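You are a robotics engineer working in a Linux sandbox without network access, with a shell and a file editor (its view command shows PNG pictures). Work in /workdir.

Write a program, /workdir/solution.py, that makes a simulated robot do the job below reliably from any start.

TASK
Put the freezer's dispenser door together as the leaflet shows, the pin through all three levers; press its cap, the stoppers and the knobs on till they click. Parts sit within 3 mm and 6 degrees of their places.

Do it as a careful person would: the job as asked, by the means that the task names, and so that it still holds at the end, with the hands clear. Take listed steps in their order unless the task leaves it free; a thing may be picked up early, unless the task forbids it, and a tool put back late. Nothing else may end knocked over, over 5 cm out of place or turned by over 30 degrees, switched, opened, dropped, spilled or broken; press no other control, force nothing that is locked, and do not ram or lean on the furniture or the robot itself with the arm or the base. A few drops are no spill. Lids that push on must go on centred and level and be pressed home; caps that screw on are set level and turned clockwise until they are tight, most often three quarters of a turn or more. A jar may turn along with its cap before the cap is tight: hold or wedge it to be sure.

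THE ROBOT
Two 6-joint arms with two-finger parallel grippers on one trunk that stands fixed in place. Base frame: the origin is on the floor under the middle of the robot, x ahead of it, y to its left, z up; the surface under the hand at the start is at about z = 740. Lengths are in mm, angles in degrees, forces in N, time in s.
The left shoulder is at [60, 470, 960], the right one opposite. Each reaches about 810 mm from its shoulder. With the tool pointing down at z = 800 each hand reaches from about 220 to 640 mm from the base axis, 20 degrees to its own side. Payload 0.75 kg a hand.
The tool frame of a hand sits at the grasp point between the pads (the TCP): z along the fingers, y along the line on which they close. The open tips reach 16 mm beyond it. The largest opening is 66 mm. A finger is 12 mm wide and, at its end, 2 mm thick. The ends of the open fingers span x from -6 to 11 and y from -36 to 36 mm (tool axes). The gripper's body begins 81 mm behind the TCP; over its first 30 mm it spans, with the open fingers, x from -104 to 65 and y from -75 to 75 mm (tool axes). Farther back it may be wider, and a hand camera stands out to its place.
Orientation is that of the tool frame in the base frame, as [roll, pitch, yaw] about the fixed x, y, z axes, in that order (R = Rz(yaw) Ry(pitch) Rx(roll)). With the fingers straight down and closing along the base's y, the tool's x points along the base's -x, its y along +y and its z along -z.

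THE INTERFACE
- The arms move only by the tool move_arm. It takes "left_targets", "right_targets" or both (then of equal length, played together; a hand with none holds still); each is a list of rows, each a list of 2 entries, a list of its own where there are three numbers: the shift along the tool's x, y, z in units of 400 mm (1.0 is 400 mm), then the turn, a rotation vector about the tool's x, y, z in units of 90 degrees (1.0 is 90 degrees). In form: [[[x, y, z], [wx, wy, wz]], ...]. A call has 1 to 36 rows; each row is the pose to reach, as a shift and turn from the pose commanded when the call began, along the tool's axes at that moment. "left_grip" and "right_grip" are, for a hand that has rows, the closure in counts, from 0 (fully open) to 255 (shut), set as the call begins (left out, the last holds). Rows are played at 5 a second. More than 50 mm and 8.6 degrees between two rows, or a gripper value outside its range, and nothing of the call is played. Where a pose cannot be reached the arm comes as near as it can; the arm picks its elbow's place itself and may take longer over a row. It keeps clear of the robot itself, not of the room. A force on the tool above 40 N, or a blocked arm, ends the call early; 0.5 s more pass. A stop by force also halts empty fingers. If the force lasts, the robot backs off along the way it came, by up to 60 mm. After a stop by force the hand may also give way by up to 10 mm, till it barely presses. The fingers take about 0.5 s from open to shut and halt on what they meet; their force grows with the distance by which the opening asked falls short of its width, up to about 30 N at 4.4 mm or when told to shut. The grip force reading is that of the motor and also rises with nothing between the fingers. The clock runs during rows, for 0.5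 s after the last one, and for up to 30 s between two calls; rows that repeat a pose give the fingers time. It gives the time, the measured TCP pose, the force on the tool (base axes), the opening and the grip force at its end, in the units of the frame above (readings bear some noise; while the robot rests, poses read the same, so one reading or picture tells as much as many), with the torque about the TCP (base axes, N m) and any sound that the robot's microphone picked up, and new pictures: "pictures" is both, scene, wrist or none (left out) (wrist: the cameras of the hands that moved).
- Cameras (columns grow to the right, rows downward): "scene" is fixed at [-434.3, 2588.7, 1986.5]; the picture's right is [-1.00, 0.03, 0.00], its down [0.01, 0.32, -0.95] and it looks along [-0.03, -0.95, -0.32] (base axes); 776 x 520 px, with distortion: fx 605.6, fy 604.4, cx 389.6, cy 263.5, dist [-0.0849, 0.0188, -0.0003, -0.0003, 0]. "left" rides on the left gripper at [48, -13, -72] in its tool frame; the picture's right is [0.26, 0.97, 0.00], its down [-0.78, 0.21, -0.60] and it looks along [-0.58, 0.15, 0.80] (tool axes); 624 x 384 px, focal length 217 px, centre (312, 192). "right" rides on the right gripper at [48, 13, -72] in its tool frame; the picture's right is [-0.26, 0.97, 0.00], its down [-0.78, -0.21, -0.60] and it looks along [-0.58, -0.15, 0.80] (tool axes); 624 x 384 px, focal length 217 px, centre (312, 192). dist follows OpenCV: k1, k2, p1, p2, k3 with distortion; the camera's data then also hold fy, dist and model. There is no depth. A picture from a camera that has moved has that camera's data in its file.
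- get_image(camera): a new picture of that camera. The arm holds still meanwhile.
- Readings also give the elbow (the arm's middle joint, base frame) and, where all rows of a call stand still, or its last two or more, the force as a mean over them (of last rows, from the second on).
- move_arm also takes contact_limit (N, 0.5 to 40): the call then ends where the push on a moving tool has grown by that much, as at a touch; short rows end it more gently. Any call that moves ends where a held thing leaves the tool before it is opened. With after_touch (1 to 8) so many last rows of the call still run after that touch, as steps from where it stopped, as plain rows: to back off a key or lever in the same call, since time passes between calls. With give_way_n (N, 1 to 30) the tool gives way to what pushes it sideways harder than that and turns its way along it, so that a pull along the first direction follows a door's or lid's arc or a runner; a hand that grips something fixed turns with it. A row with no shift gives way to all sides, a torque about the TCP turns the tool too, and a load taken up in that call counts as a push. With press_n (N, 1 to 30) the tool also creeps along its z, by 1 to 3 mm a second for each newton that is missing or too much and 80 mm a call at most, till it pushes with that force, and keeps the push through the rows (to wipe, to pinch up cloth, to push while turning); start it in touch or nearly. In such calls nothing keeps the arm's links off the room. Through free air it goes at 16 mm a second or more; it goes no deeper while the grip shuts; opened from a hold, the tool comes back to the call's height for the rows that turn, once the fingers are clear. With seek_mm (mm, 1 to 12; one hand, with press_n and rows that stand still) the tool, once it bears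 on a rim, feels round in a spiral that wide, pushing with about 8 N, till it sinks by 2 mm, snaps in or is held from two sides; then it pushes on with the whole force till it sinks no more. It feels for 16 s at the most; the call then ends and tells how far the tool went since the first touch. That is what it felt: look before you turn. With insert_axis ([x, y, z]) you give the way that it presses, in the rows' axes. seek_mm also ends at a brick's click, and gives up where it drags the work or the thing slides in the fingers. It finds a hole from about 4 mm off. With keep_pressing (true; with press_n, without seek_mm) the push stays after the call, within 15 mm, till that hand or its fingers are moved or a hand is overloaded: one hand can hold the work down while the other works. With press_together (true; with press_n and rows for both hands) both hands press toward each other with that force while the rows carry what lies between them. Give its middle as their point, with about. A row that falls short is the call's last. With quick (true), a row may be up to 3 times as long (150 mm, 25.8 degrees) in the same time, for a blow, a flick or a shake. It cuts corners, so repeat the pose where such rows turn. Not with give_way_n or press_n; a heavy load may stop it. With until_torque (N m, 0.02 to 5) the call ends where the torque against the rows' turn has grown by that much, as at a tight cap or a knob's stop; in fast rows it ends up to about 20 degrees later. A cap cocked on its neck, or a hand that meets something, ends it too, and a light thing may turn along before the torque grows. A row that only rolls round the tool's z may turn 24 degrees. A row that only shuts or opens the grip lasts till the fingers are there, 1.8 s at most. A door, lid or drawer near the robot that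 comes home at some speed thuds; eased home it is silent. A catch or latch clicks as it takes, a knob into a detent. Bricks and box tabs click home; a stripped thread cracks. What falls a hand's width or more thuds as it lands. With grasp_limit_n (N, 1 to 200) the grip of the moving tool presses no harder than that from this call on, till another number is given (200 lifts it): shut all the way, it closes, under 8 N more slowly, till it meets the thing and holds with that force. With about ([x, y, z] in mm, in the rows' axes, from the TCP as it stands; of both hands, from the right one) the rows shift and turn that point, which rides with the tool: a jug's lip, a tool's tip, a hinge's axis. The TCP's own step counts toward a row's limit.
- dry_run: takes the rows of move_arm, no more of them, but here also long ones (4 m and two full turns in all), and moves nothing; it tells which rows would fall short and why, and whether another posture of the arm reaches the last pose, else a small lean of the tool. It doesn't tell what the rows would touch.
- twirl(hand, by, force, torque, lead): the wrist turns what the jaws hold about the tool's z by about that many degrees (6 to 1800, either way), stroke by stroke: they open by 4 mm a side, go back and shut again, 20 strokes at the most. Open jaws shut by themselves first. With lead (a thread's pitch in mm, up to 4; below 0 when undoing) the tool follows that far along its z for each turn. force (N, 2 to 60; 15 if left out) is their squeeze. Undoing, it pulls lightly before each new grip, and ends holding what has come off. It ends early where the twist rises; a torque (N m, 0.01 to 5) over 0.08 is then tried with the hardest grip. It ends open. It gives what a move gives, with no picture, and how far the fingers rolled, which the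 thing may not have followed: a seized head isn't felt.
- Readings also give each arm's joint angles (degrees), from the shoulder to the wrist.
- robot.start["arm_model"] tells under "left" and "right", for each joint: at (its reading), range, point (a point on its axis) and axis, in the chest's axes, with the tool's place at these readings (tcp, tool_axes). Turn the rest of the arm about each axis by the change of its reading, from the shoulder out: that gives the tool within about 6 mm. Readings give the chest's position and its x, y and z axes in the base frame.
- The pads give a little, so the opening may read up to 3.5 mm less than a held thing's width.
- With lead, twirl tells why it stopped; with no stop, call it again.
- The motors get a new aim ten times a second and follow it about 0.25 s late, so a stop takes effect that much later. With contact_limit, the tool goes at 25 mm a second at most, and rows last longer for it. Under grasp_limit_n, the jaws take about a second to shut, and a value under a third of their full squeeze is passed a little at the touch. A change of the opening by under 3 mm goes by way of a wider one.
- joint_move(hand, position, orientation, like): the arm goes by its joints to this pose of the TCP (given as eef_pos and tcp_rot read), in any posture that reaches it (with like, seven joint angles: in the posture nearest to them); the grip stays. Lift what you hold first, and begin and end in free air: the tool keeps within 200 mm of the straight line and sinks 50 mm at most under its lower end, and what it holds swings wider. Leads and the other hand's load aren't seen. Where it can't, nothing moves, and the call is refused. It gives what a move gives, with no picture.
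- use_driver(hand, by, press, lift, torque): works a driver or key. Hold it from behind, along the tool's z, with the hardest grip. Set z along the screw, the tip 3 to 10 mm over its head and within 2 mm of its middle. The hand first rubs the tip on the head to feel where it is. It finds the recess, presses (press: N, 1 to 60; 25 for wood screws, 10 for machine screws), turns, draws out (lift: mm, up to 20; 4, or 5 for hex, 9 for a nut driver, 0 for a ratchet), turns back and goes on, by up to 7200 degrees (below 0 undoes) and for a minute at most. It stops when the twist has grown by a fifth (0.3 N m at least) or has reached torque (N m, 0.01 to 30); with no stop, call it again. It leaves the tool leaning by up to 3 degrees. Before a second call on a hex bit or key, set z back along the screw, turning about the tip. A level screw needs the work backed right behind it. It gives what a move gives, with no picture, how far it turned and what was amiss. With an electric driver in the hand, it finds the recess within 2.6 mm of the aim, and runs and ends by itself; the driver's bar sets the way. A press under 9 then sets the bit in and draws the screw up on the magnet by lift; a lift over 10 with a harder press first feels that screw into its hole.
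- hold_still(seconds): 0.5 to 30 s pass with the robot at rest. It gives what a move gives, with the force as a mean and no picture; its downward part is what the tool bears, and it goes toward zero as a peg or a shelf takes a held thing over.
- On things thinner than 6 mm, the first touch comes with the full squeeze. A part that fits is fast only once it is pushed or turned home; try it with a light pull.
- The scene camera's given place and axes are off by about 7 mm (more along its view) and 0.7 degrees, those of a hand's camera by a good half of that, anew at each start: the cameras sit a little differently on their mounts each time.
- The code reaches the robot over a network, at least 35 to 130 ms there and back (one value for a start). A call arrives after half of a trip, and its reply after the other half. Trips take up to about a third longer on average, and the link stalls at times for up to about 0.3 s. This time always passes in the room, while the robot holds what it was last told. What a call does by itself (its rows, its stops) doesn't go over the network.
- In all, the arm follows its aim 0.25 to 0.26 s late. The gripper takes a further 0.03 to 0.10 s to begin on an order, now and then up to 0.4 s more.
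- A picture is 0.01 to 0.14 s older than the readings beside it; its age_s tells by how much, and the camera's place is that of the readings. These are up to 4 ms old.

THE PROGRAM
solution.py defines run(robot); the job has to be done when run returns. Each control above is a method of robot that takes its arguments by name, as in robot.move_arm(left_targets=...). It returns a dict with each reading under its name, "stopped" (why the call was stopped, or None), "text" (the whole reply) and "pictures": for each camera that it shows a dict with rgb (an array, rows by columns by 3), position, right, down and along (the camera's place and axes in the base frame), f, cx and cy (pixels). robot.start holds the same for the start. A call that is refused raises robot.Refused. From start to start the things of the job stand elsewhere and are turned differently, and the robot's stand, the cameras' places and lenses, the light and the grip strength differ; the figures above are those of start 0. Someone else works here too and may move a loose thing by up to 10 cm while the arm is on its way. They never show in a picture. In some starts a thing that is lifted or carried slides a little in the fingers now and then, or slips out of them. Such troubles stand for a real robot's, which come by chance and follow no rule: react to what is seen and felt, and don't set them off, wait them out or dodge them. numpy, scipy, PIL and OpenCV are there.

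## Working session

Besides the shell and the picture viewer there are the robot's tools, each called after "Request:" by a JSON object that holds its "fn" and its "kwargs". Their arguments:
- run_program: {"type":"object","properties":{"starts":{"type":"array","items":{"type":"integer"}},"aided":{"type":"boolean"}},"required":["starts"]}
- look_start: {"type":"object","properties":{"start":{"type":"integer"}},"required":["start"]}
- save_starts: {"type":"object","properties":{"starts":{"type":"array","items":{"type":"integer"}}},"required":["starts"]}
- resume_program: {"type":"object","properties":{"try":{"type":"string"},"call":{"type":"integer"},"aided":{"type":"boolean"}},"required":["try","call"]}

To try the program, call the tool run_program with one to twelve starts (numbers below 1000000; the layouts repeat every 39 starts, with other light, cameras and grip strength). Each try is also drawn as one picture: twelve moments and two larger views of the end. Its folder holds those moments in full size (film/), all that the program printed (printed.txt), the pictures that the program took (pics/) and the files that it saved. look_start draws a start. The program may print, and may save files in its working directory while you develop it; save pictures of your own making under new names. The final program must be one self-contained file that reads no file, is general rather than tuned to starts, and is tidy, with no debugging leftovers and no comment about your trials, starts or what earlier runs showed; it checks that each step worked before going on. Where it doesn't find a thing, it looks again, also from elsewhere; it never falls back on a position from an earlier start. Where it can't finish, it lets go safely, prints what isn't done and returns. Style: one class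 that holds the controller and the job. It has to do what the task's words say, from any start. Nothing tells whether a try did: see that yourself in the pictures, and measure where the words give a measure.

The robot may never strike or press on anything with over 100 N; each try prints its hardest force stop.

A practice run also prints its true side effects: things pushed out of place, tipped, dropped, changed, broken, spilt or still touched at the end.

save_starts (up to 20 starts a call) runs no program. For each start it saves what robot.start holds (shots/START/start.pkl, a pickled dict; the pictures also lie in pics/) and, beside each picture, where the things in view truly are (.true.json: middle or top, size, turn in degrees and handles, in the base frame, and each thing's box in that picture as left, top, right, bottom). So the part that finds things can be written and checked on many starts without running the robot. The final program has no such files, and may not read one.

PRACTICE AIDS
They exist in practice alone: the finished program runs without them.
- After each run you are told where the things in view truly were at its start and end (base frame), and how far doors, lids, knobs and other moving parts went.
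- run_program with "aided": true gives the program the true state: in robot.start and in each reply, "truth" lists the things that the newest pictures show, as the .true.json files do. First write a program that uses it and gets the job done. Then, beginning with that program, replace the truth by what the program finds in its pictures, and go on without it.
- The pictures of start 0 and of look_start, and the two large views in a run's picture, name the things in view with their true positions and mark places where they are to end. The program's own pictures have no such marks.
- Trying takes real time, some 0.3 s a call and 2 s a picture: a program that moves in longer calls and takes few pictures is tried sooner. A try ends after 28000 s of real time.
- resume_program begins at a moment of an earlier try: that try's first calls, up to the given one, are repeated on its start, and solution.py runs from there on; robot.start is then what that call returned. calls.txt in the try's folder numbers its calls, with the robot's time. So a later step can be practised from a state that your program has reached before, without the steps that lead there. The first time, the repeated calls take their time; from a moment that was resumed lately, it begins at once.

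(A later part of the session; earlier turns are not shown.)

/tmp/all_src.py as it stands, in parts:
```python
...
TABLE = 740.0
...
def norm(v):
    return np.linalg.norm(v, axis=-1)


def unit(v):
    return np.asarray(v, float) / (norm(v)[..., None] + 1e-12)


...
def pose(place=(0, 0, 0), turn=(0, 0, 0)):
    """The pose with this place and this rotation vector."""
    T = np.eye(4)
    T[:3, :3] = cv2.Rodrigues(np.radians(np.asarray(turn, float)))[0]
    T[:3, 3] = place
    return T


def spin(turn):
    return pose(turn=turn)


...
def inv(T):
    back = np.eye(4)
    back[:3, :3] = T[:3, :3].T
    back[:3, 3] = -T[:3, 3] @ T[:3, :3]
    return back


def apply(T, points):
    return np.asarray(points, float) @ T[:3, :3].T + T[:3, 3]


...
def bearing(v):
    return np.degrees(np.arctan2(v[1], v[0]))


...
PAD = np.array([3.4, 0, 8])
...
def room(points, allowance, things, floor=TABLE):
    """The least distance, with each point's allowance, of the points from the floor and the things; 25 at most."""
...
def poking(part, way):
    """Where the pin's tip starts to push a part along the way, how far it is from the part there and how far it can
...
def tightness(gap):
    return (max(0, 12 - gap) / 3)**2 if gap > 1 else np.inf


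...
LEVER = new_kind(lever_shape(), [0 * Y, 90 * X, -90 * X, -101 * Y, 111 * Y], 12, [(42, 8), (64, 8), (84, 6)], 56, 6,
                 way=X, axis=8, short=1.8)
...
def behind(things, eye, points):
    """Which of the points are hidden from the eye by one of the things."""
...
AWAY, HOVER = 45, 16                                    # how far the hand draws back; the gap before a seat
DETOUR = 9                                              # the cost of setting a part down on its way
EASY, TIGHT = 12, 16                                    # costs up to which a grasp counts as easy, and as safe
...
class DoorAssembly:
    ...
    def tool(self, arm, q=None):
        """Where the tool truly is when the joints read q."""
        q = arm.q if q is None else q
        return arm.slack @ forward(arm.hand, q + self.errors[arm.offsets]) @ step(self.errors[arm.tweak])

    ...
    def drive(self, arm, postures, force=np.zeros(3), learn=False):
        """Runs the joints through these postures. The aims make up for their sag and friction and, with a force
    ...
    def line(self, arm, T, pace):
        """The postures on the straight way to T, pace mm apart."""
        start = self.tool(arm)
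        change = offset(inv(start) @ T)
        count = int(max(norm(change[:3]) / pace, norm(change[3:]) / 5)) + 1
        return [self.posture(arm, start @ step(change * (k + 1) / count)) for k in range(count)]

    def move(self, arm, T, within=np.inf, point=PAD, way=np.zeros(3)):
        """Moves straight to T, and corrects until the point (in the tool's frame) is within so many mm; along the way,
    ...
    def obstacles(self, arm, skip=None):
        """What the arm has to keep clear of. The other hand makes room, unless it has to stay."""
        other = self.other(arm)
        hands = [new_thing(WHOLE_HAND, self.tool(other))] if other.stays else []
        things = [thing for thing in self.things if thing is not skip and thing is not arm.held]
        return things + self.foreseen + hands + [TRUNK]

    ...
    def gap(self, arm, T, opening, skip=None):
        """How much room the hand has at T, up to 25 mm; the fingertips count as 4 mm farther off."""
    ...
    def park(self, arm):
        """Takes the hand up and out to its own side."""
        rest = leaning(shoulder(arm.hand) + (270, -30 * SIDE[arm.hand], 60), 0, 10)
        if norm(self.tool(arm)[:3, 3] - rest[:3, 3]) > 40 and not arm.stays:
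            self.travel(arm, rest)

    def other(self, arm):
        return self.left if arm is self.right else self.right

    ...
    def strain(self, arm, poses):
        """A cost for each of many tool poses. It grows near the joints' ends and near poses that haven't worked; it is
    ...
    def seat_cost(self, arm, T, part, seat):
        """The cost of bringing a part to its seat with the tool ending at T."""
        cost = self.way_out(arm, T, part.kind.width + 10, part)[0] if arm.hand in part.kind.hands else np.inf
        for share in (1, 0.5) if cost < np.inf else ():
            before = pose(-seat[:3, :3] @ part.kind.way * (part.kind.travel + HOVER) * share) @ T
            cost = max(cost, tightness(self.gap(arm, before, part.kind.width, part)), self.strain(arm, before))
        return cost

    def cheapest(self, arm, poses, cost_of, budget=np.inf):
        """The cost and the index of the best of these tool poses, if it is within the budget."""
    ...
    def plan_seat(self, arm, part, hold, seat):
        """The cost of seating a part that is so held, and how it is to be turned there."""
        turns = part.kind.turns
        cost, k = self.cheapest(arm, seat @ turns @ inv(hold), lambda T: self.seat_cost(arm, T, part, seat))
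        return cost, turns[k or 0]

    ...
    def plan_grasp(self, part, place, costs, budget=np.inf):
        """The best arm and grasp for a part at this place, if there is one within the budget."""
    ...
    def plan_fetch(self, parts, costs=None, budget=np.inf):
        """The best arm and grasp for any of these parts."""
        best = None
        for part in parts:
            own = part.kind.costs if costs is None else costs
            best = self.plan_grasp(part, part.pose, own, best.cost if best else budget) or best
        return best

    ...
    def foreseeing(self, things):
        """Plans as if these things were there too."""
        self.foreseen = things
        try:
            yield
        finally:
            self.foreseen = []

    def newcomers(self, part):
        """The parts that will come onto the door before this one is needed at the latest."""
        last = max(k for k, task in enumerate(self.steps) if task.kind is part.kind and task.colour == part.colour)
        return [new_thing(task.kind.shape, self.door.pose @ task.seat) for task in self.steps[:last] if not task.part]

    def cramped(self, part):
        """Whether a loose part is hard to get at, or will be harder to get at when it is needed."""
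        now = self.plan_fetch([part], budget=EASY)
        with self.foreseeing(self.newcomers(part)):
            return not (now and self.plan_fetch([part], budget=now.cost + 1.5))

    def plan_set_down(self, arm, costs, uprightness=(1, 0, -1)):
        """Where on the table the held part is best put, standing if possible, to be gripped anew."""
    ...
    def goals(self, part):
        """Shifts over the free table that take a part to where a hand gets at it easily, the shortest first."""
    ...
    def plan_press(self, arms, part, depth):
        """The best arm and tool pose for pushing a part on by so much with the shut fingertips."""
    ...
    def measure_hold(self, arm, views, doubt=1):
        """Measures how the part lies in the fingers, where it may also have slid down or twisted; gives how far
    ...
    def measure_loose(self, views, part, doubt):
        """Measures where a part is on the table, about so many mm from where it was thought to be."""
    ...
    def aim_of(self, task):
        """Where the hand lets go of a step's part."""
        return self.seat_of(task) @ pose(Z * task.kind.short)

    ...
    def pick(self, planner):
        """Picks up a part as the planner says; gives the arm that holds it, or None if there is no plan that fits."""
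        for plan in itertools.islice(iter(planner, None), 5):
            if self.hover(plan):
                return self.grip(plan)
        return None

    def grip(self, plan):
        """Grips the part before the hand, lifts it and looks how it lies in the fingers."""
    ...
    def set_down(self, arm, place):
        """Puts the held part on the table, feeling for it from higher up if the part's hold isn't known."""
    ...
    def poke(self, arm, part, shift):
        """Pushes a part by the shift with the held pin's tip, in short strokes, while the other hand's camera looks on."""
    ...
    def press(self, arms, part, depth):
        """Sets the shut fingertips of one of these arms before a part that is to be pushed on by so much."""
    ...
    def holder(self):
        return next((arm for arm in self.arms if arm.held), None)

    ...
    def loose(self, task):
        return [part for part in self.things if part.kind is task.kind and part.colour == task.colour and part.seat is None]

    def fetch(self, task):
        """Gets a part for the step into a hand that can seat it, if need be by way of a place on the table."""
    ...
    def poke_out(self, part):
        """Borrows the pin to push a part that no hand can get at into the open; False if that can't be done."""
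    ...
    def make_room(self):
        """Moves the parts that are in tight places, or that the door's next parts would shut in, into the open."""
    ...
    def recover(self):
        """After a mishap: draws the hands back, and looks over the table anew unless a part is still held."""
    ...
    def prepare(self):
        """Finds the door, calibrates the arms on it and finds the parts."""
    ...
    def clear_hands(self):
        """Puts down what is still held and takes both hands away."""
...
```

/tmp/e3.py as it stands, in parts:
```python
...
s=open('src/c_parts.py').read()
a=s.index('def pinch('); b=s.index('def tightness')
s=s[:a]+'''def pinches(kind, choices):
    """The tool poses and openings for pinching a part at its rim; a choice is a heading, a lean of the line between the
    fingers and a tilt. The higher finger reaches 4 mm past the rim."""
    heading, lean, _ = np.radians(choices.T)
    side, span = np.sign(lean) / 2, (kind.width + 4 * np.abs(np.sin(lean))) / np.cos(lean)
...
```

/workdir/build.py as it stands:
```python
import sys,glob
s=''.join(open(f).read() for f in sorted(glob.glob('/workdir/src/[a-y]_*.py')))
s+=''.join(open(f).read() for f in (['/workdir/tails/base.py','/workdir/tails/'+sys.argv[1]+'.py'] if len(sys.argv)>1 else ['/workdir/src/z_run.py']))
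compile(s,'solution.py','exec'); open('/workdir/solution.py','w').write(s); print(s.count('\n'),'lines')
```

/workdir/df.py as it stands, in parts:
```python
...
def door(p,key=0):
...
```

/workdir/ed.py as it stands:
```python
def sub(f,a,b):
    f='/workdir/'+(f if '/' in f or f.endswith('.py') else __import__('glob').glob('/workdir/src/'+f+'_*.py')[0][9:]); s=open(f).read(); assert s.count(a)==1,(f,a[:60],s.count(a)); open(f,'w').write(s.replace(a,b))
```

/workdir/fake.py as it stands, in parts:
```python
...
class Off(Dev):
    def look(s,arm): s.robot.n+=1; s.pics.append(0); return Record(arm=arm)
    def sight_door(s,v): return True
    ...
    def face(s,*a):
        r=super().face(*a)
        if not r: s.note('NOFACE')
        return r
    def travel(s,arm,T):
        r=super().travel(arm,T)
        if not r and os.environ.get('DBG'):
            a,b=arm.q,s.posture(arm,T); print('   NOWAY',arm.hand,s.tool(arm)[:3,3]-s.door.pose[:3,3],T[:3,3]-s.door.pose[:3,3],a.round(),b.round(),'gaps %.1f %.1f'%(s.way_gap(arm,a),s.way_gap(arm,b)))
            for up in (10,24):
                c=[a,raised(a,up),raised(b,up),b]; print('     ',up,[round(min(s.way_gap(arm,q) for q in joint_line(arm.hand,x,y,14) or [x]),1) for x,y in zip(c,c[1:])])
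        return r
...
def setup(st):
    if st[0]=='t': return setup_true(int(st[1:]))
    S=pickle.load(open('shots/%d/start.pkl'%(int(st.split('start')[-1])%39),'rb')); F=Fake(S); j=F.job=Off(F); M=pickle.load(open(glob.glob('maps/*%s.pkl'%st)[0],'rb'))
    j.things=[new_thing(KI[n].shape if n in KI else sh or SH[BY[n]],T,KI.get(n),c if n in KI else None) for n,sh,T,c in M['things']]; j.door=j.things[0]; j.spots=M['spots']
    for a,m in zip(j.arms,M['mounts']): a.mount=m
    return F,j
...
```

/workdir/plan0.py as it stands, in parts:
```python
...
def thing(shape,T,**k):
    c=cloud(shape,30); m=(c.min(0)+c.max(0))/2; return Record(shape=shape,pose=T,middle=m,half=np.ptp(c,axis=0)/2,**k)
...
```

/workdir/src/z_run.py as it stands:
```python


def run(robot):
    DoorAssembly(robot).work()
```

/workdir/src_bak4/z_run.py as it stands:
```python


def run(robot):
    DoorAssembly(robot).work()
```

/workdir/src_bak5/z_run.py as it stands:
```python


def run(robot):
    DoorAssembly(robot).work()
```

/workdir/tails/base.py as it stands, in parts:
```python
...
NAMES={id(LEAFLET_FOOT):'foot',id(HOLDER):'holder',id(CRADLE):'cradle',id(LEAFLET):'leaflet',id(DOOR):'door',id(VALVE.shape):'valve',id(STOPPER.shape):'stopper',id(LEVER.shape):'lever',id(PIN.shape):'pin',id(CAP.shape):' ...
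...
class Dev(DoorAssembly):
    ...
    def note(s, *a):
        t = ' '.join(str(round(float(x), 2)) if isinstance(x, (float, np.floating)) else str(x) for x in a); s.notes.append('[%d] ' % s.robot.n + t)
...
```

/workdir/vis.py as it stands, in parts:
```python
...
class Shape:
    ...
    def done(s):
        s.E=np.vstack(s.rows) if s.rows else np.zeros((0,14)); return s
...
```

```bash
cd /workdir; cat >> ed.py <<'E'
def cut(f, a, b, new=''):
    import glob
    p=glob.glob('/workdir/src/'+f+'_*.py')[0]; s=open(p).read(); i=s.index(a); k=s.index(b,i) if b else len(s); open(p,'w').write(s[:i]+new+s[k:])
E
rm -rf src_bak6; cp -r src src_bak6
cat > /tmp/e2.py <<'E'
from ed import sub, cut
cut('c', 'def poking(part', 'def tightness', '''def sweeping(part, shift):
    """The poses from which a lever, just over the table, can push a part along the shift with its fork or a flank."""
    frame = pose((*apply(part.pose, part.middle)[:2], TABLE + 1.5), Z * bearing(shift))
    rear = apply(inv(frame) @ part.pose, part.kind.cloud)[:, 0].min()
    return np.array([frame @ pose(X * (rear - 7 - apply(T, LEVER.cloud)[:, 0].max())) @ T for T in BLADES])


''')
cut('c', 'SLANTS = ', 'DOOR = door_shape', '''BLADES = [np.eye(4)] + [spin(Z * yaw) @ pose(-X * along) for yaw in (78, 90, 102, -78, -90, -102) for along in (14, 28)]
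''')
sub('c', 'grasps=np.array(grasps), waist=(axis, 0, grips[0][0]),', 'grasps=np.array(grasps),')
sub('e', 'held=None, hold=None, gripped=None, taken_from=None,', 'held=None, hold=None, gripped=None,')
sub('h', 'arm.gripped, arm.taken_from, arm.firm = apply(plan.grasp, PAD), part.pose, False', 'arm.gripped, arm.firm = apply(plan.grasp, PAD), False')
sub('e', 'def face(self, arm, target, distance, turn=0, tilt=25, subject=None):', 'def face(self, arm, target, distance, turn=0, tilt=25):')
sub('e', '''tilted; False if there is no room. If the target is on a subject, nothing else may hide it."""''', '''tilted; False if there is no room."""''')
sub('e', '''            if subject and behind(self.obstacles(arm, subject), (T @ arm.mount)[:3, 3], target[None]).any():
                continue
''', '')
cut('g', '    def plan_seat(', '    def plan_grasp(', '''    def plan_seat(self, arm, hold, part, seat):
        """The cost of seating a part that is so held, and how it is to be turned there."""
        turns = part.kind.turns
        cost, k = self.cheapest(arm, seat @ turns @ inv(hold), lambda T: self.seat_cost(arm, T, part, seat))
        return cost, turns[k or 0]

    def grasp_costs(self, kind, planner):
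        """For each arm and grasp, what the planner's use of a part so held costs, at once or with a new grip."""
        straight = np.array([[planner(arm, inv(grasp))[0] for grasp in kind.grasps] for arm in self.arms])
        return kind.costs + np.minimum(straight, (kind.costs + straight).min() + DETOUR)

''')
cut('g', '    def goals(', '    def plan_press(', '''    def strokes(self, part):
        """Strokes of a lever that push a part over the free table to where a hand gets at it easily, the shortest
        first; each is a shift and the poses from which the lever can make it."""
        others = [thing for thing in self.things if thing is not part]

        def clear(points, shift, needed):
            return all(room(points + shift * share, 0, others, 0) > needed for share in np.linspace(0, 1, 12))

        points, found = apply(part.pose, part.kind.cloud), set()
        for length, heading in itertools.product(range(30, 200, 15), range(0, 360, 15)):
            shift = apply(spin(Z * heading), X * length)
            if (heading not in found and clear(points, shift, min(8, room(points, 0, others, 0) - 1))
                    and self.plan_grasp(part, pose(shift) @ part.pose, part.kind.costs, EASY - 2)):
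                found.add(heading)
                stroke = shift + unit(shift) * 12
                starts = [T for T in sweeping(part, shift) if clear(apply(T, LEVER.cloud), stroke, 5)]
                if starts:
                    yield stroke, np.array(starts)

    def plan_sweep(self, arm, hold, stroke, starts):
        """The cost of making a stroke with a lever that is so held, and the best of the poses to start from."""
        def cost_of(T):
            end = pose(stroke) @ T
            cost = self.strain(arm, end)
            return cost + (cost < np.inf and max(tightness(self.gap(arm, at, 8) - 3) for at in (T, pose(stroke / 2) @ T, end)))
        cost, k = self.cheapest(arm, starts @ inv(hold), cost_of)
        return cost, starts[k or 0]

''')
cut('h', '    def poke(', '    def press(', '''    def sweep(self, arm, part, stroke, start):
        """Sets the held lever behind a part and pushes the part along with it, slowly and close over the table."""
        way = unit(stroke)
        self.park(self.other(arm))
        if not self.travel(arm, pose(Z * AWAY) @ start @ inv(arm.hold)):
            raise RuntimeError("there is no way to the part")
        view, thought = self.look(arm), apply(part.pose, part.middle)
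        self.sight_door(view)
        self.measure_loose([view], part, 4)
        self.measure_hold(arm, [view])
        if not arm.firm:
            raise RuntimeError("the lever has shifted in the fingers")
        T, foot = pose((apply(part.pose, part.middle) - thought) * (1, 1, 0)) @ start @ inv(arm.hold), apply(arm.hold, X * 20)
        for height in (12, 0):
            self.move(arm, pose(Z * height) @ T, 1.5, foot)
        for share in np.linspace(0, 1, int(norm(stroke) / 15) + 2)[1:]:
            self.drive(arm, self.line(arm, pose(stroke * share) @ T, 3), learn=True)
            self.note('SWEEP', apply(self.tool(arm), foot) - apply(pose(stroke * share) @ T, foot))
        self.move(arm, pose(stroke - way * 22) @ T)
        self.move(arm, pose(stroke - way * 22 + Z * AWAY) @ T)
        part.pose = pose(stroke - way * 14) @ part.pose
        self.measure_loose([self.look(arm)], part, 8)

''')
cut('i', '    def fetch(', '    def make_room(', '''    def fetch(self, parts, planner):
        """Gets one of the parts into a hand in a way that the planner can use, if need be by way of a place on the
        table; gives the arm and the planner's plan."""
        if self.holder() and not any(part is self.holder().held for part in parts):
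            self.put_away(self.holder())
        costs = self.grasp_costs(parts[0].kind, planner)
        if costs.min() == np.inf:
            raise RuntimeError("there is no room for a hand")
        for patience in (3, 6, 12, 24, 48):
            arm = self.holder() or self.pick(lambda: self.plan_fetch(parts, costs))
            if arm is None:
                raise RuntimeError("no hand can get at the part")
            cost, plan = planner(arm, arm.hold)
            if arm.firm and cost < costs.min() + DETOUR + patience:
                return arm, plan
            self.set_down(arm, self.plan_set_down(arm, costs))
        raise RuntimeError("the part can't be gripped in a way that fits")

    def put_away(self, arm):
        """Sets the held part down where it is easy to get at."""
        with self.foreseeing(self.newcomers(arm.held)):
            place = self.plan_set_down(arm, arm.held.kind.costs)
        self.set_down(arm, place)

    def sweep_out(self, part):
        """Borrows a lever to push a part that no hand can get at into the open; False if that can't be done."""
        levers = [thing for thing in self.things if thing.kind is LEVER and thing.seat is None and thing is not part]
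        best, stroke = 3 * EASY, None
        for way in self.strokes(part) if levers else ():
            cost = self.grasp_costs(LEVER, lambda arm, hold: self.plan_sweep(arm, hold, *way)).min()
            self.note('STROKE', way[0], len(way[1]), cost)
            if cost < best:
                best, (stroke, starts) = cost, way
            if best < TIGHT:
                break
        if stroke is not None:
            arm, start = self.fetch(levers, lambda arm, hold: self.plan_sweep(arm, hold, stroke, starts))
            try:
                self.sweep(arm, part, stroke, start)
            finally:
                if arm.held:
                    self.put_away(arm)
        return stroke is not None

''')
sub('i', 'self.poke_out(part)', 'self.sweep_out(part)')
sub('i', '''        for attempt in range(4):
            arm, turn = self.fetch(task)
''', '''        for attempt in range(4):
            parts, seat = self.loose(task), self.aim_of(task)
            if not parts:
                raise RuntimeError("the part isn't to be seen")
            arm, turn = self.fetch(parts, lambda arm, hold: self.plan_seat(arm, hold, parts[0], seat))
''')
E
python /tmp/e2.py 2>&1 || PYTHONPATH=$PYTHONPATH:/workdir python /tmp/e2.py; grep -n "plan_seat\|grasp_costs" src/*.py tails/*.py fl.py
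cat > sw.py <<'E'
# sw.py MAP: offline make_room test
from fake import *
for st in sys.argv[1:]:
    F,j=setup(st); t0=time.time(); note=j.note
    j.note=lambda *a:(note(*a),a[0] in('STROKE','PLAN','RELAY') and print('  %3.0f'%(time.time()-t0),j.notes[-1][:150],flush=True))
    print(st,j.door.pose[:2,3].round())
    try: j.make_room()
    except RuntimeError as e: print('ERR',e)
    print('left',[(NAMES[id(t.shape)],(t.pose-j.door.pose)[:2,3].round()) for t in j.things if t.kind and j.cramped(t)],F.worst,'%.0fs'%(time.time()-t0))
E
export OMP_NUM_THREADS=1; (timeout 550 python sw.py start15 start26 > /tmp/g1.txt 2>&1 &) ; timeout 550 python sw.py start28 start19; cat /tmp/g1.txt
```

```text
src/g_plan.py:51:    def plan_seat(self, arm, hold, part, seat):
src/g_plan.py:57:    def grasp_costs(self, kind, planner):
src/i_job.py:18:        costs = self.grasp_costs(parts[0].kind, planner)
src/i_job.py:42:            cost = self.grasp_costs(LEVER, lambda arm, hold: self.plan_sweep(arm, hold, *way)).min()
src/i_job.py:74:            arm, turn = self.fetch(parts, lambda arm, hold: self.plan_seat(arm, hold, parts[0], seat))
start28 [523.  47.]
    6 [0] STROKE [-28.5 -49.4   0. ] 13 inf
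   10 [0] STROKE [-14.8 -55.1   0. ] 13 22.81
   14 [0] STROKE [ -0. -57.   0.] 13 26.78
   19 [0] STROKE [ 18.6 -69.5   0. ] 13 29.36
   23 [0] STROKE [ 58.5 101.3   0. ] 10 inf
   26 [0] STROKE [ 34.2 127.5   0. ] 13 inf
   27 [0] STROKE [  0. 132.   0.] 13 inf
   32 [0] PLAN steel left 31.81 [507.3 310.7] tilt 10.1 lean 0.06 head -17.7 gap 25 [-7.5  2.4 44.3]
   33 [9] RELAY [341.5 -50.1 739.6] up 1.0
   34 [16] PLAN steel right 23.55 [341.5 -50.1] tilt 60.0 lean 0.0 head 152.0 gap 14.64 [ 34.4 -18.3  22.5]
   38 [36] RELAY [ 594.6 -338.4  739.6] up 1.0
left [] (np.float64(1.8), 28) 40s
start19 [524. -98.]
    1 [0] PLAN steel left 12.86 [654.6  33.4] tilt 50.09 lean 0.07 head -39.81 gap 13.12 [-26.5  22.1  28.9]
    4 [9] RELAY [ 335.7 -194.7  739.6] up 1.0
   16 [16] STROKE [ 36.  -62.4   0. ] 13 16.62
   24 [16] STROKE [ 22.5 -84.    0. ] 13 14.5
   30 [16] PLAN steel right 15.31 [ 335.7 -194.7] tilt 50.0 lean 0.0 head 144.0 gap 25 [ 27.9 -20.3  28.9]
   35 [38] RELAY [375.3 184.2 739.6] up 1.0
   37 [45] PLAN pink right 8.7 [ 674.4 -123.5] tilt 40.01 lean 0.03 head 21.87 gap 4.97 [ 0.  0. 45.]
   39 [53] RELAY [ 652. -352.  740.] up 1.0
left [] (np.float64(5.3), 29) 41s
start15 [517.  52.]
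   11 [0] STROKE [ -0. -57.   0.] 10 24.19
   14 [0] STROKE [ 14.8 -55.1   0. ] 4 inf
   18 [0] STROKE [ 41.9 156.5   0. ] 4 inf
   20 [0] STROKE [  0. 162.   0.] 10 inf
   28 [0] PLAN steel left 33.19 [482.  397.1] tilt 10.22 lean 0.12 head -9.61 gap 25 [-7.9  1.2 44.3]
   29 [9] RELAY [351.2  98.3 739.6] up 1.0
   29 [16] PLAN steel right 24.19 [351.2  98.3] tilt 40.0 lean 0.0 head 64.0 gap 25 [-12.7 -26.   34.5]
   33 [36] RELAY [351.2 146.3 739.6] up 1.0
left [] (np.float64(2.8), 28) 36s
start26 [516. -45.]
    6 [0] STROKE [ 0. 42.  0.] 4 16.79
   11 [0] STROKE [  -0. -177.    0.] 1 inf
   16 [0] PLAN steel left 17.57 [606.5 239. ] tilt 50.07 lean 0.0 head -58.04 gap 25 [-18.3  29.3  28.9]
   19 [19] RELAY [599.7 213.3 739.6] up 1.0
   34 [26] STROKE [-29.7 -29.7   0. ] 9 7.73
   43 [26] PLAN steel left 16.73 [599.7 213.3] tilt 10.0 lean 0.0 head -24.0 gap 25 [-7.1  3.2 44.3]
```

```bash
cd /workdir; sleep 20; cat /tmp/g1.txt | tail -8; cat > tails/room.py <<'E'
def main(j):
    j.prepare()
    for k in range(3):
        try:
            if k: j.recover()
            j.make_room(); break
        except j.mishaps as m: print(m)
    j.clear_hands()
    print('left', [(NAMES[id(t.shape)], (t.pose - j.door.pose)[:2, 3].round()) for t in j.things if t.kind and j.cramped(t)])
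E
python build.py room
```

```text
   45 [41] PLAN steel right 8.3 [351.3  -7.8] tilt 40.0 lean 0.0 head 144.0 gap 19.81 [ 23.4 -17.   34.5]
   49 [60] RELAY [ 677.5 -317.9  739.6] up 1.0
   63 [67] STROKE [ 36.  -62.4   0. ] 13 22.71
   70 [67] STROKE [ 22.5 -84.    0. ] 13 16.01
   77 [67] STROKE [ 72.1 -72.1   0. ] 13 inf
   78 [67] STROKE [  -0. -117.    0.] 4 20.81
   79 [67] STROKE [ 34.2 127.5   0. ] 13 inf
   80 [67] STROKE [  0. 132.   0.] 10 inf
2008 lines
```

Request:
{"fn": "run_program", "kwargs": {"starts": [54,65,67,58], "aided": true}}

```text
start 54: the program ran to its end; ended at 604 s after 306 calls; force stops 0; side effects: none; picture: runs/026_start54/film.png
truly, at the start (base frame, mm): draw valve middle [742.0, 285.0, 784.0], turned -6.0 degrees; draw lever middle [471.0, 401.0, 785.0], turned 69.0 degrees; twist valve middle [625.0, 326.0, 784.0], turned -9.0 degrees; draw lever middle [692.0, 235.0, 785.0], turned 90.0 degrees; draw valve middle [351.0, 259.0, 784.0], turned -85.0 degrees; draw lever middle [567.0, 447.0, 785.0], turned -70.0 degrees; pivot pin middle [395.0, -176.0, 762.0], turned 0.0 degrees; lever knob middle [716.0, -325.0, 761.0], turned 163.0 degrees; lever knob middle [487.0, -275.0, 761.0], turned -17.0 degrees; prime stopper middle [474.0, -128.0, 764.0], turned -57.0 degrees; pin cap middle [565.0, 369.0, 752.0], turned 50.0 degrees; dispenser door middle [519.0, 50.0, 809.0], turned -90.0 degrees
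truly, at the end (base frame, mm): draw valve middle [742.0, 285.0, 784.0], turned -6.0 degrees; draw lever middle [605.0, -355.0, 785.0], turned 101.0 degrees; twist valve middle [625.0, 326.0, 784.0], turned -9.0 degrees; draw lever middle [692.0, 235.0, 785.0], turned 90.0 degrees; draw valve middle [351.0, 259.0, 784.0], turned -85.0 degrees; draw lever middle [567.0, 447.0, 785.0], turned -70.0 degrees; pivot pin middle [395.0, -176.0, 762.0], turned 0.0 degrees; lever knob middle [716.0, -325.0, 761.0], turned 163.0 degrees; lever knob middle [614.0, -13.0, 761.0], turned -13.0 degrees; lever knob middle [487.0, -275.0, 761.0], turned -17.0 degrees; prime stopper middle [494.0, -363.0, 764.0], turned -107.0 degrees; prime stopper middle [474.0, -128.0, 764.0], turned -57.0 degrees; pin cap middle [565.0, 369.0, 752.0], turned 50.0 degrees
the part isn't where it was
the part isn't where it was
the part isn't where it was
left [('knob', array([ 94., -64.]))]
calls 306 pics 82 cpu 279

start 65: the program ran to its end; ended at 431 s after 180 calls; force stops 0; side effects: none; picture: runs/026_start65/film.png
truly, at the start (base frame, mm): draw valve middle [425.0, 133.0, 784.0], turned 135.0 degrees; draw lever middle [377.0, 214.0, 785.0], turned -110.0 degrees; twist valve middle [414.0, 55.0, 784.0], turned -159.0 degrees; draw lever middle [402.0, 400.0, 785.0], turned -106.0 degrees; draw valve middle [680.0, 276.0, 784.0], turned -166.0 degrees; draw lever middle [597.0, 230.0, 785.0], turned 99.0 degrees; pivot pin middle [395.0, -276.0, 762.0], turned 0.0 degrees; lever knob middle [631.0, -113.0, 761.0], turned 125.0 degrees; lever knob middle [651.0, -50.0, 761.0], turned 55.0 degrees; lever knob middle [612.0, -398.0, 761.0], turned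 18.0 degrees; prime stopper middle [349.0, -124.0, 764.0], turned 151.0 degrees; prime stopper middle [603.0, 21.0, 764.0], turned -101.0 degrees; pin cap middle [482.0, 192.0, 752.0], turned 92.0 degrees; dispenser door middle [519.0, -50.0, 809.0], turned -90.0 degrees
truly, at the end (base frame, mm): draw valve middle [425.0, 133.0, 784.0], turned 135.0 degrees; draw lever middle [377.0, 214.0, 785.0], turned -110.0 degrees; twist valve middle [414.0, 55.0, 784.0], turned -159.0 degrees; draw lever middle [402.0, 400.0, 785.0], turned -106.0 degrees; draw valve middle [680.0, 276.0, 784.0], turned -166.0 degrees; draw lever middle [666.0, 407.0, 785.0], turned -139.0 degrees; pivot pin middle [395.0, -276.0, 762.0], turned 0.0 degrees; lever knob middle [651.0, -50.0, 761.0], turned 55.0 degrees; lever knob middle [612.0, -398.0, 761.0], turned 18.0 degrees; prime stopper middle [349.0, -124.0, 764.0], turned 151.0 degrees; prime stopper middle [602.0, 119.0, 748.0], turned -144.0 degrees; pin cap middle [482.0, 192.0, 752.0], turned 92.0 degrees
the part isn't where it was
the part isn't where it was
the part isn't where it was
left [('stopper', array([82., 72.])), ('knob', array([112., -62.])), ('knob', array([131.,   2.]))]
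calls 180 pics 64 cpu 142

start 67: the program ran to its end; ended at 222 s after 101 calls; force stops 0; side effects: none; picture: runs/026_start67/film.png
truly, at the start (base frame, mm): draw valve middle [613.0, 340.0, 784.0], turned -166.0 degrees; draw lever middle [710.0, 467.0, 785.0], turned 101.0 degrees; twist valve middle [404.0, 166.0, 784.0], turned 92.0 degrees; draw lever middle [381.0, 9.0, 785.0], turned -110.0 degrees; draw valve middle [385.0, 462.0, 784.0], turned -142.0 degrees; draw lever middle [507.0, 298.0, 785.0], turned -163.0 degrees; pivot pin middle [395.0, -176.0, 762.0], turned 0.0 degrees; lever knob middle [333.0, -142.0, 761.0], turned 105.0 degrees; lever knob middle [602.0, -156.0, 761.0], turned 163.0 degrees; lever knob middle [488.0, -298.0, 761.0], turned -170.0 degrees; prime stopper middle [638.0, -9.0, 764.0], turned 83.0 degrees; prime stopper middle [785.0, -341.0, 764.0], turned 12.0 degrees; pin cap middle [607.0, 283.0, 752.0], turned -26.0 degrees; dispenser door middle [519.0, 50.0, 809.0], turned -90.0 degrees
truly, at the end (base frame, mm): draw valve middle [613.0, 340.0, 784.0], turned -166.0 degrees; draw lever middle [710.0, 467.0, 785.0], turned 101.0 degrees; draw lever middle [385.0, 59.0, 785.0], turned -41.0 degrees; draw valve middle [385.0, 462.0, 784.0], turned -142.0 degrees; draw lever middle [507.0, 298.0, 785.0], turned -163.0 degrees; pivot pin middle [395.0, -176.0, 762.0], turned 0.0 degrees; lever knob middle [602.0, -156.0, 761.0], turned 163.0 degrees; lever knob middle [488.0, -298.0, 761.0], turned -170.0 degrees; prime stopper middle [680.0, -76.0, 764.0], turned 88.0 degrees; pin cap middle [607.0, 283.0, 752.0], turned -26.0 degrees
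left []
calls 101 pics 29 cpu 110

start 58: the program ran to its end; ended at 351 s after 166 calls; force stops 0; side effects: none; picture: runs/026_start58/film.png
truly, at the start (base frame, mm): draw valve middle [453.0, 298.0, 784.0], turned -144.0 degrees; draw lever middle [606.0, 234.0, 785.0], turned -69.0 degrees; twist valve middle [630.0, 91.0, 784.0], turned -25.0 degrees; draw lever middle [522.0, 256.0, 785.0], turned 4.0 degrees; draw valve middle [369.0, 46.0, 784.0], turned 160.0 degrees; draw lever middle [662.0, 19.0, 785.0], turned -138.0 degrees; pivot pin middle [395.0, -326.0, 762.0], turned 0.0 degrees; lever knob middle [678.0, -171.0, 761.0], turned 45.0 degrees; lever knob middle [651.0, -56.0, 761.0], turned -42.0 degrees; lever knob middle [570.0, -463.0, 761.0], turned 112.0 degrees; prime stopper middle [355.0, -107.0, 764.0], turned 150.0 degrees; prime stopper middle [605.0, -267.0, 764.0], turned -27.0 degrees; pin cap middle [376.0, 103.0, 752.0], turned 70.0 degrees; dispenser door middle [519.0, -100.0, 809.0], turned -90.0 degrees
truly, at the end (base frame, mm): draw valve middle [453.0, 298.0, 784.0], turned -144.0 degrees; draw lever middle [606.0, 234.0, 785.0], turned -69.0 degrees; twist valve middle [630.0, 91.0, 784.0], turned -25.0 degrees; draw lever middle [522.0, 256.0, 785.0], turned 4.0 degrees; draw valve middle [369.0, 46.0, 784.0], turned 160.0 degrees; draw lever middle [483.0, 103.0, 785.0], turned -91.0 degrees; pivot pin middle [395.0, -326.0, 762.0], turned 0.0 degrees; lever knob middle [679.0, -172.0, 761.0], turned 45.0 degrees; lever knob middle [672.0, -330.0, 761.0], turned -50.0 degrees; lever knob middle [570.0, -463.0, 761.0], turned 112.0 degrees; prime stopper middle [355.0, -107.0,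 764.0], turned 150.0 degrees; pin cap middle [376.0, 103.0, 752.0], turned 70.0 degrees; dispenser door middle [519.0, -100.0, 809.0], turned -90.0 degrees
the part isn't where it was
left []
calls 166 pics 49 cpu 99
```

```bash
cd /workdir; for s in 54 65 67 58; do echo == $s; awk '/FOUND/{f=1} f' runs/026_start$s/notes.txt | grep -v "cand\|BEST\|leaflet\| door \| push " | cut -c1-170 | head -48; done
```

```text
== 54
[53] FOUND door(516,52) leaf(688,-4) foot(688,-4) bloc(810,-530) hold(542,-208) crad(391,-183) valv(347,261) valv(622,328) valv(739,288) stop(470,-126) stop(491,-362) pin
[53] STROKE [ -0. -57.   0.] 10 22.94
[53] STROKE [ 14.8 -55.1   0. ] 4 25.68
[53] STROKE [ 41.9 156.5   0. ] 4 inf
[53] STROKE [  0. 162.   0.] 10 inf
[53] PLAN steel left 31.94 [482.5 397.8] tilt 10.13 lean 0.07 head -9.09 gap 25 [-7.8  1.2 44.3]
[56] fit steel 0.59 252.48 0.67 [-0.3 -0.2 -0.5  0.3 -0.   0.6]
[59] GRIP 11.2 [-0.6  0.4  0.4 -0.1 -0.1 -0.2] [-4.0, 0.2, 1.6] [ -8.6  25.4 111.5  -2.8  31.5  -2.4]
[61] fit steel 0.61 229.21 0.56 [-0.4 -0.6  0.4 -0.2  0.3  0.3]
[61] RELAY [365.5  18.1 739.6] up 1.0
[63] fit steel 0.57 229.41 0.66 [ 0.5  0.1  0.1  0.3 -0.9  0. ]
[69] PLAN steel right 23.73 [365.5  18.1] tilt 60.0 lean 0.0 head -8.0 gap 20.86 [-38.6   5.4  22.5]
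[73] fit steel 0.57 173.67 0.61 [-0.7 -0.3 -0.4 -0.2  0.1 -0.2]
[81] GRIP 7.2 [-1.  -0.6 -0.3 -0.2 -0.1  0.1] [1.2, 5.6, 0.1] [ 76.6  54.4  66.9 -67.1  69.7 118.4]
[83] fit steel 0.54 133.57 1.2 [ 0.1  0.3  0.9 -0.7 -0.2 -0.8]
[83] RELAY [ 617.7 -349.1  739.6] up 1.0
[86] fit steel 0.56 128.15 1.01 [-0.4 -1.2 -0.7 -0.2  0.1  2.1]
[95] PLAN steel right 23.64 [ 617.7 -349.1] tilt 60.0 lean 0.0 head 88.0 gap 13.71 [ 0.  0. 45.]
[98] fit steel 0.48 51.57 0.14 [ 0.4 -0.4  0.4 -0.  -0.   0. ]
[104] GRIP 7.1 [ 0.2  0.6 -0.2 -0.1  0.1 -0.2] [-8.6, 1.6, 1.1] [  -6.2   56.4   62.6   60.3   78.2 -114.6]
[106] fit steel 0.51 125.54 1.07 [ 0.9  2.7  0.7  1.3 -0.3 -1.8]
[106] RELAY [ 593.7 -445.1  739.6] up 1.0
[108] fit steel 0.57 125.52 0.16 [ 0.1 -0.2  0.  -0.1 -0.   1.6]
[118] PLAN steel right 23.69 [ 593.7 -445.1] tilt 60.0 lean 0.0 head 88.0 gap 11.39 [ -1.4 -38.9  22.5]
[121] fit steel 0.57 149.93 0.68 [-1.9  0.   0.8  0.1  0.1  0.4]
[126] GRIP 7.4 [-0.8 -0.8 -0.7  0.2 -0.1 -0. ] [5.1, -1.2, 0.1] [ -16.6   56.1   63.    56.1   86.  -119.5]
[128] fit steel 0.55 128.02 2.17 [-0.4  1.6  0.4  0.7 -0.2 -0.4]
[130] fit pink 0.0 0.0 0.0 [0. 0. 0. 0. 0. 0.]
[130] RELAY [ 617.7 -349.1  739.6] up 1.0
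[132] fit steel 0.57 124.02 0.11 [ 0.1  0.2 -0.1  0.1 -0.1 -0.2]
[138] RECOVER
[173] FOUND door(516,52) leaf(688,0) foot(688,0) bloc(810,-532) hold(542,-208) crad(392,-184) valv(348,261) valv(622,328) valv(738,288) stop(492,-362) stop(470,-127) pin(
[173] STROKE [ -0. -57.   0.] 10 22.89
[173] STROKE [ 14.8 -55.1   0. ] 4 26.06
[173] STROKE [  0. 162.   0.] 10 inf
[173] STROKE [ 45.8 171.    0. ] 4 inf
[173] PLAN steel right 23.59 [ 620.4 -349.6] tilt 59.99 lean -0.1 head 88.42 gap 13.63 [ 0.  0. 45.]
[176] fit steel 0.54 52.71 0.63 [-0.4 -2.8  0.4  0.  -0.   0.2]
[179] GRIP 7.5 [-0.2 -0.4 -0.4  0.1  0.1 -0.1] [-8.2, 0.8, 1.8] [  -5.9   57.2   60.7   60.2   78.6 -113.8]
[181] fit steel 0.52 129.02 1.32 [ 0.6  2.2  0.6  0.6 -0.6 -1.4]
[181] RELAY [ 617.7 -301.1  739.6] up 1.0
[183] fit steel 0.54 128.86 0.03 [ 0.   0.1  0.   0.1 -0.   0.5]
[190] PLAN steel right 23.6 [ 617.7 -301.1] tilt 60.0 lean 0.0 head 88.0 gap 25 [ -1.4 -38.9  22.5]
[193] fit steel 0.58 142.23 0.3 [-1.4 -1.6  0.1 -0.   0.1  0.2]
[197] GRIP 7.4 [-0.6  0.1  0.7 -0.1 -0.2  0.1] [-1.4, -1.8, 2.2] [  -0.9   56.2   63.1   62.7   74.1 -112.6]
[199] fit steel 0.54 127.87 0.32 [ 0.5  1.9  0.6  0.8 -0.2 -1. ]
[199] RELAY [ 617.7 -301.1  739.6] up 1.0
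[201] fit steel 0.56 128.01 0.12 [-0.  -0.6 -0.1 -0.2 -0.   0.9]
== 65
[53] FOUND door(516,-45) leaf(736,40) foot(736,40) bloc(790,-624) hold(544,-305) crad(394,-282) valv(672,283) valv(409,59) valv(418,137) stop(345,-121) stop(597,26) pin(3
[53] STROKE [ 0. 42.  0.] 4 21.34
[53] STROKE [  -0. -177.    0.] 1 inf
[53] PLAN steel left 22.12 [605.3 238.2] tilt 50.11 lean 0.01 head -58.27 gap 25 [-18.2  29.4  28.9]
[56] fit steel 0.61 208.73 0.36 [-0.4 -1.1  0.3 -0.1  0.1  0.4]
[61] GRIP 7.0 [-1.1  1.  -0.3 -0.1  0.  -0. ] [-2.5, 0.4, 0.9] [-13.6  38.7  91.8 -74.5  30.2 106.7]
[63] fit steel 0.64 165.39 2.32 [-1.2 -0.   0.3  0.1  0.2  0.3]
[65] fit red 0.0 0.0 0.0 [0. 0. 0. 0. 0. 0.]
[65] RELAY [599.7 213.3 739.6] up 1.0
[67] fit steel 0.64 165.24 0.2 [ 0.2 -0.4 -0.2 -0.2 -0.2  0.1]
[76] RECOVER
[108] FOUND door(516,-45) leaf(736,32) foot(736,32) bloc(788,-622) hold(544,-305) crad(394,-282) valv(673,283) valv(409,59) valv(418,137) stop(345,-120) stop(598,27) pin(
[108] STROKE [ 0. 42.  0.] 4 20.64
[108] STROKE [  -0. -177.    0.] 1 inf
[108] PLAN steel left 21.21 [601. 211.] tilt 50.06 lean 0.0 head 39.97 gap 25 [-26.4 -22.2  28.9]
[112] fit steel 0.63 213.97 0.11 [-0.6 -0.6  0.1  0.  -0.1 -0.1]
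[115] GRIP 6.9 [-0.6 -0.  -0.3 -0.2  0.  -0.3] [-4.8, 2.1, 1.1] [ -42.4   56.5   55.9   55.4   65.9 -102.1]
[117] fit steel 0.63 163.46 0.13 [ 0.4 -0.   0.7 -0.1 -0.4 -0.4]
[119] fit red 0.0 0.0 0.0 [0. 0. 0. 0. 0. 0.]
[119] RELAY [575.7 189.3 739.6] up 1.0
[121] fit steel 0.63 164.37 0.06 [-0.  -0.2 -0.8 -0.1  0.   0.4]
[128] RECOVER
[160] FOUND door(516,-46) leaf(736,36) foot(736,36) bloc(786,-622) hold(544,-305) crad(394,-282) valv(673,283) valv(409,58) valv(418,137) stop(346,-121) stop(598,26) pin(
[160] STROKE [ 0. 42.  0.] 4 20.24
[160] STROKE [  -0. -177.    0.] 1 inf
[160] PLAN steel left 20.82 [579.  187.5] tilt 50.19 lean -0.07 head 40.06 gap 24.29 [-26.5 -22.2  28.8]
[164] fit steel 0.64 214.94 0.1 [-0.4 -0.8 -0.1 -0.   0.1 -0. ]
[167] GRIP 6.9 [-0.5  0.  -0.4 -0.  -0.3  0.1] [-3.7, 2.8, 2.6] [ -45.8   56.6   56.1   55.3   68.5 -104.1]
[169] fit steel 0.63 163.44 0.06 [ 0.  -0.2  0.7 -0.2 -0.1 -0.5]
[171] fit red 0.0 0.0 0.0 [0. 0. 0. 0. 0. 0.]
[171] RELAY [642.6 426.4 739.6] up 1.0
[173] fit steel 0.65 162.42 0.2 [ 0.4 -0.8 -0.2 -0.4 -0.3  0.2]
== 67
[53] FOUND door(523,48) leaf(712,12) foot(712,12) bloc(798,-538) hold(546,-212) crad(396,-187) valv(619,337) valv(408,165) valv(391,462) stop(640,-12) stop(787,-347) pin(
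[53] STROKE [-28.5 -49.4   0. ] 13 inf
[53] STROKE [-14.8 -55.1   0. ] 13 22.98
[53] STROKE [ -0. -57.   0.] 13 26.02
[53] STROKE [ 18.6 -69.5   0. ] 13 25.55
[53] STROKE [ 43.5 -75.3   0. ] 9 21.11
[53] STROKE [ 58.5 101.3   0. ] 10 inf
[53] STROKE [  0. 132.   0.] 13 inf
[53] STROKE [ 38. 142.   0.] 13 inf
[53] PLAN steel right 21.61 [368.3  12.8] tilt 40.09 lean -0.23 head -4.41 gap 25 [-28.9   2.4  34.4]
[57] fit steel 0.42 224.12 0.24 [0.3 0.6 0.2 0.1 0.1 0.7]
[60] GRIP 7.2 [-1.9 -0.2  0.8 -0.  -0.   0.2] [-0.3, -2.1, 2.3] [ 70.3  46.6  70.9 -48.1  58.5  98.7]
[62] fit steel 0.49 191.28 0.28 [-0.2 -0.5  0.9 -0.1 -0.3  0.4]
[64] fit red 0.59 76.86 1.92 [ 1.9  0.5 -1.5 -0.1 -0.1  0. ]
[64] fit steel 0.51 186.45 1.57 [ 1.6  0.3 -1.9  0.2 -0.6 -0.5]
[82] SWEEP [-2.8  1.2 -2.1]
[83] SWEEP [-1.1 -0.9 -1.7]
[84] SWEEP [-1.3 -1.2 -1.5]
[85] SWEEP [-1.2 -0.8 -1.7]
[86] SWEEP [-2.5  1.4 -1.5]
[87] SWEEP [ 1.3 -3.1 -1.1]
[90] fit red 0.62 79.0 0.82 [ 5.4 -3.9 -0.  -0.1  0.1 -0.1]
[90] RELAY [378.6  45.6 739.6] up 1.0
[92] fit steel 0.57 185.37 1.37 [ 0.8  0.4  0.8  0.4 -0.   2. ]
== 58
[53] FOUND door(524,-98) leaf(752,-88) foot(752,-88) bloc(818,-674) hold(551,-357) crad(401,-334) valv(453,300) valv(633,95) valv(372,48) stop(610,-264) stop(359,-106) pi
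[53] PLAN steel left 12.87 [654.4  34.1] tilt 50.12 lean 0.08 head -40.0 gap 12.75 [-26.5  22.2  28.9]
[56] fit steel 0.6 185.3 0.12 [-0.6  0.9  0.1  0.   0.1 -0.1]
[60] GRIP 7.5 [-1.2 -0.1 -0.1  0.1 -0.3  0.2] [-0.8, 1.3, 0.6] [-37.4  64.4  40.6  -3.7  24.6   9.6]
[62] fit steel 0.58 152.74 0.14 [ 0.6  0.3  0.6  0.1 -0.1  0.4]
[62] RELAY [ 383.7 -170.7  739.6] up 1.0
[64] fit steel 0.61 151.74 0.03 [ 0.1 -0.1  0.  -0.1 -0.1 -0.3]
[75] STROKE [ 36.  -62.4   0. ] 13 16.3
[75] STROKE [ 22.5 -84.    0. ] 13 14.03
[75] PLAN steel right 15.66 [ 383.7 -170.7] tilt 50.0 lean 0.0 head -24.0 gap 25 [-31.5  14.   28.9]
[79] fit steel 0.56 206.56 0.4 [ 0.8  1.9 -0.  -0.  -0.2 -0.2]
[83] GRIP 7.3 [ 0.1  1.   0.8  0.1 -0.1  0.3] [-1.7, -3.8, 2.4] [ 62.5  31.1 107.9 -62.8  61.3 131.9]
[85] fit steel 0.53 170.77 2.88 [-1.5  0.4 -0.1  0.5 -0.1 -3. ]
[88] fit pink 0.33 16.0 0.01 [ 0.2 -0.3 -0.   0.  -0.   0. ]
[88] fit steel 0.63 185.31 11.94 [ 3.5  4.9 -0.   3.3 -2.3 -0.9]
[94] SWEEP [-0.5 -1.1  0.1]
[95] SWEEP [-0.5 -0.6 -0.1]
[96] SWEEP [-1.3 -0.4 -0.1]
[97] SWEEP [ 1.5 -0.5 -0.6]
[98] SWEEP [-0.4 -0.1 -0.3]
[99] SWEEP [-0.2 -0.9  0.4]
[102] fit pink 0.0 0.0 0.0 [0. 0. 0. 0. 0. 0.]
[102] RELAY [470.  104.  739.6] up 1.0
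[104] fit steel 0.61 186.56 1.26 [-0.2 -0.1  0.1  0.3 -0.3 -0.7]
[114] RECOVER
[148] FOUND door(524,-98) leaf(752,-96) foot(752,-96) bloc(802,-674) hold(551,-357) crad(401,-334) valv(373,47) valv(633,95) valv(454,300) stop(611,-264) stop(359,-106) p
[148] PLAN pink right 10.06 [ 677.7 -131.5] tilt 39.99 lean 0.01 head 7.33 gap 5.06 [ 0.  0. 45.]
[151] fit pink 0.59 75.0 0.45 [-1.  -0.6  0.7  0.   0.  -0.1]
[155] GRIP 23.2 [-0.7  1.1  0.1 -0.3 -0.2 -0.1] [-1.6, -2.4, 2.3] [ 33.2  66.5  41.7 -27.5  39.6  44.3]
[157] fit pink 0.51 71.02 3.38 [ 1.1  1.5 -0.2  0.6 -0.  -0.2]
[157] RELAY [ 676. -328.  740.] up 1.0
[159] fit pink 0.5 71.97 0.31 [-0.5 -0.1  0.3 -0.1  0.5  0. ]
```

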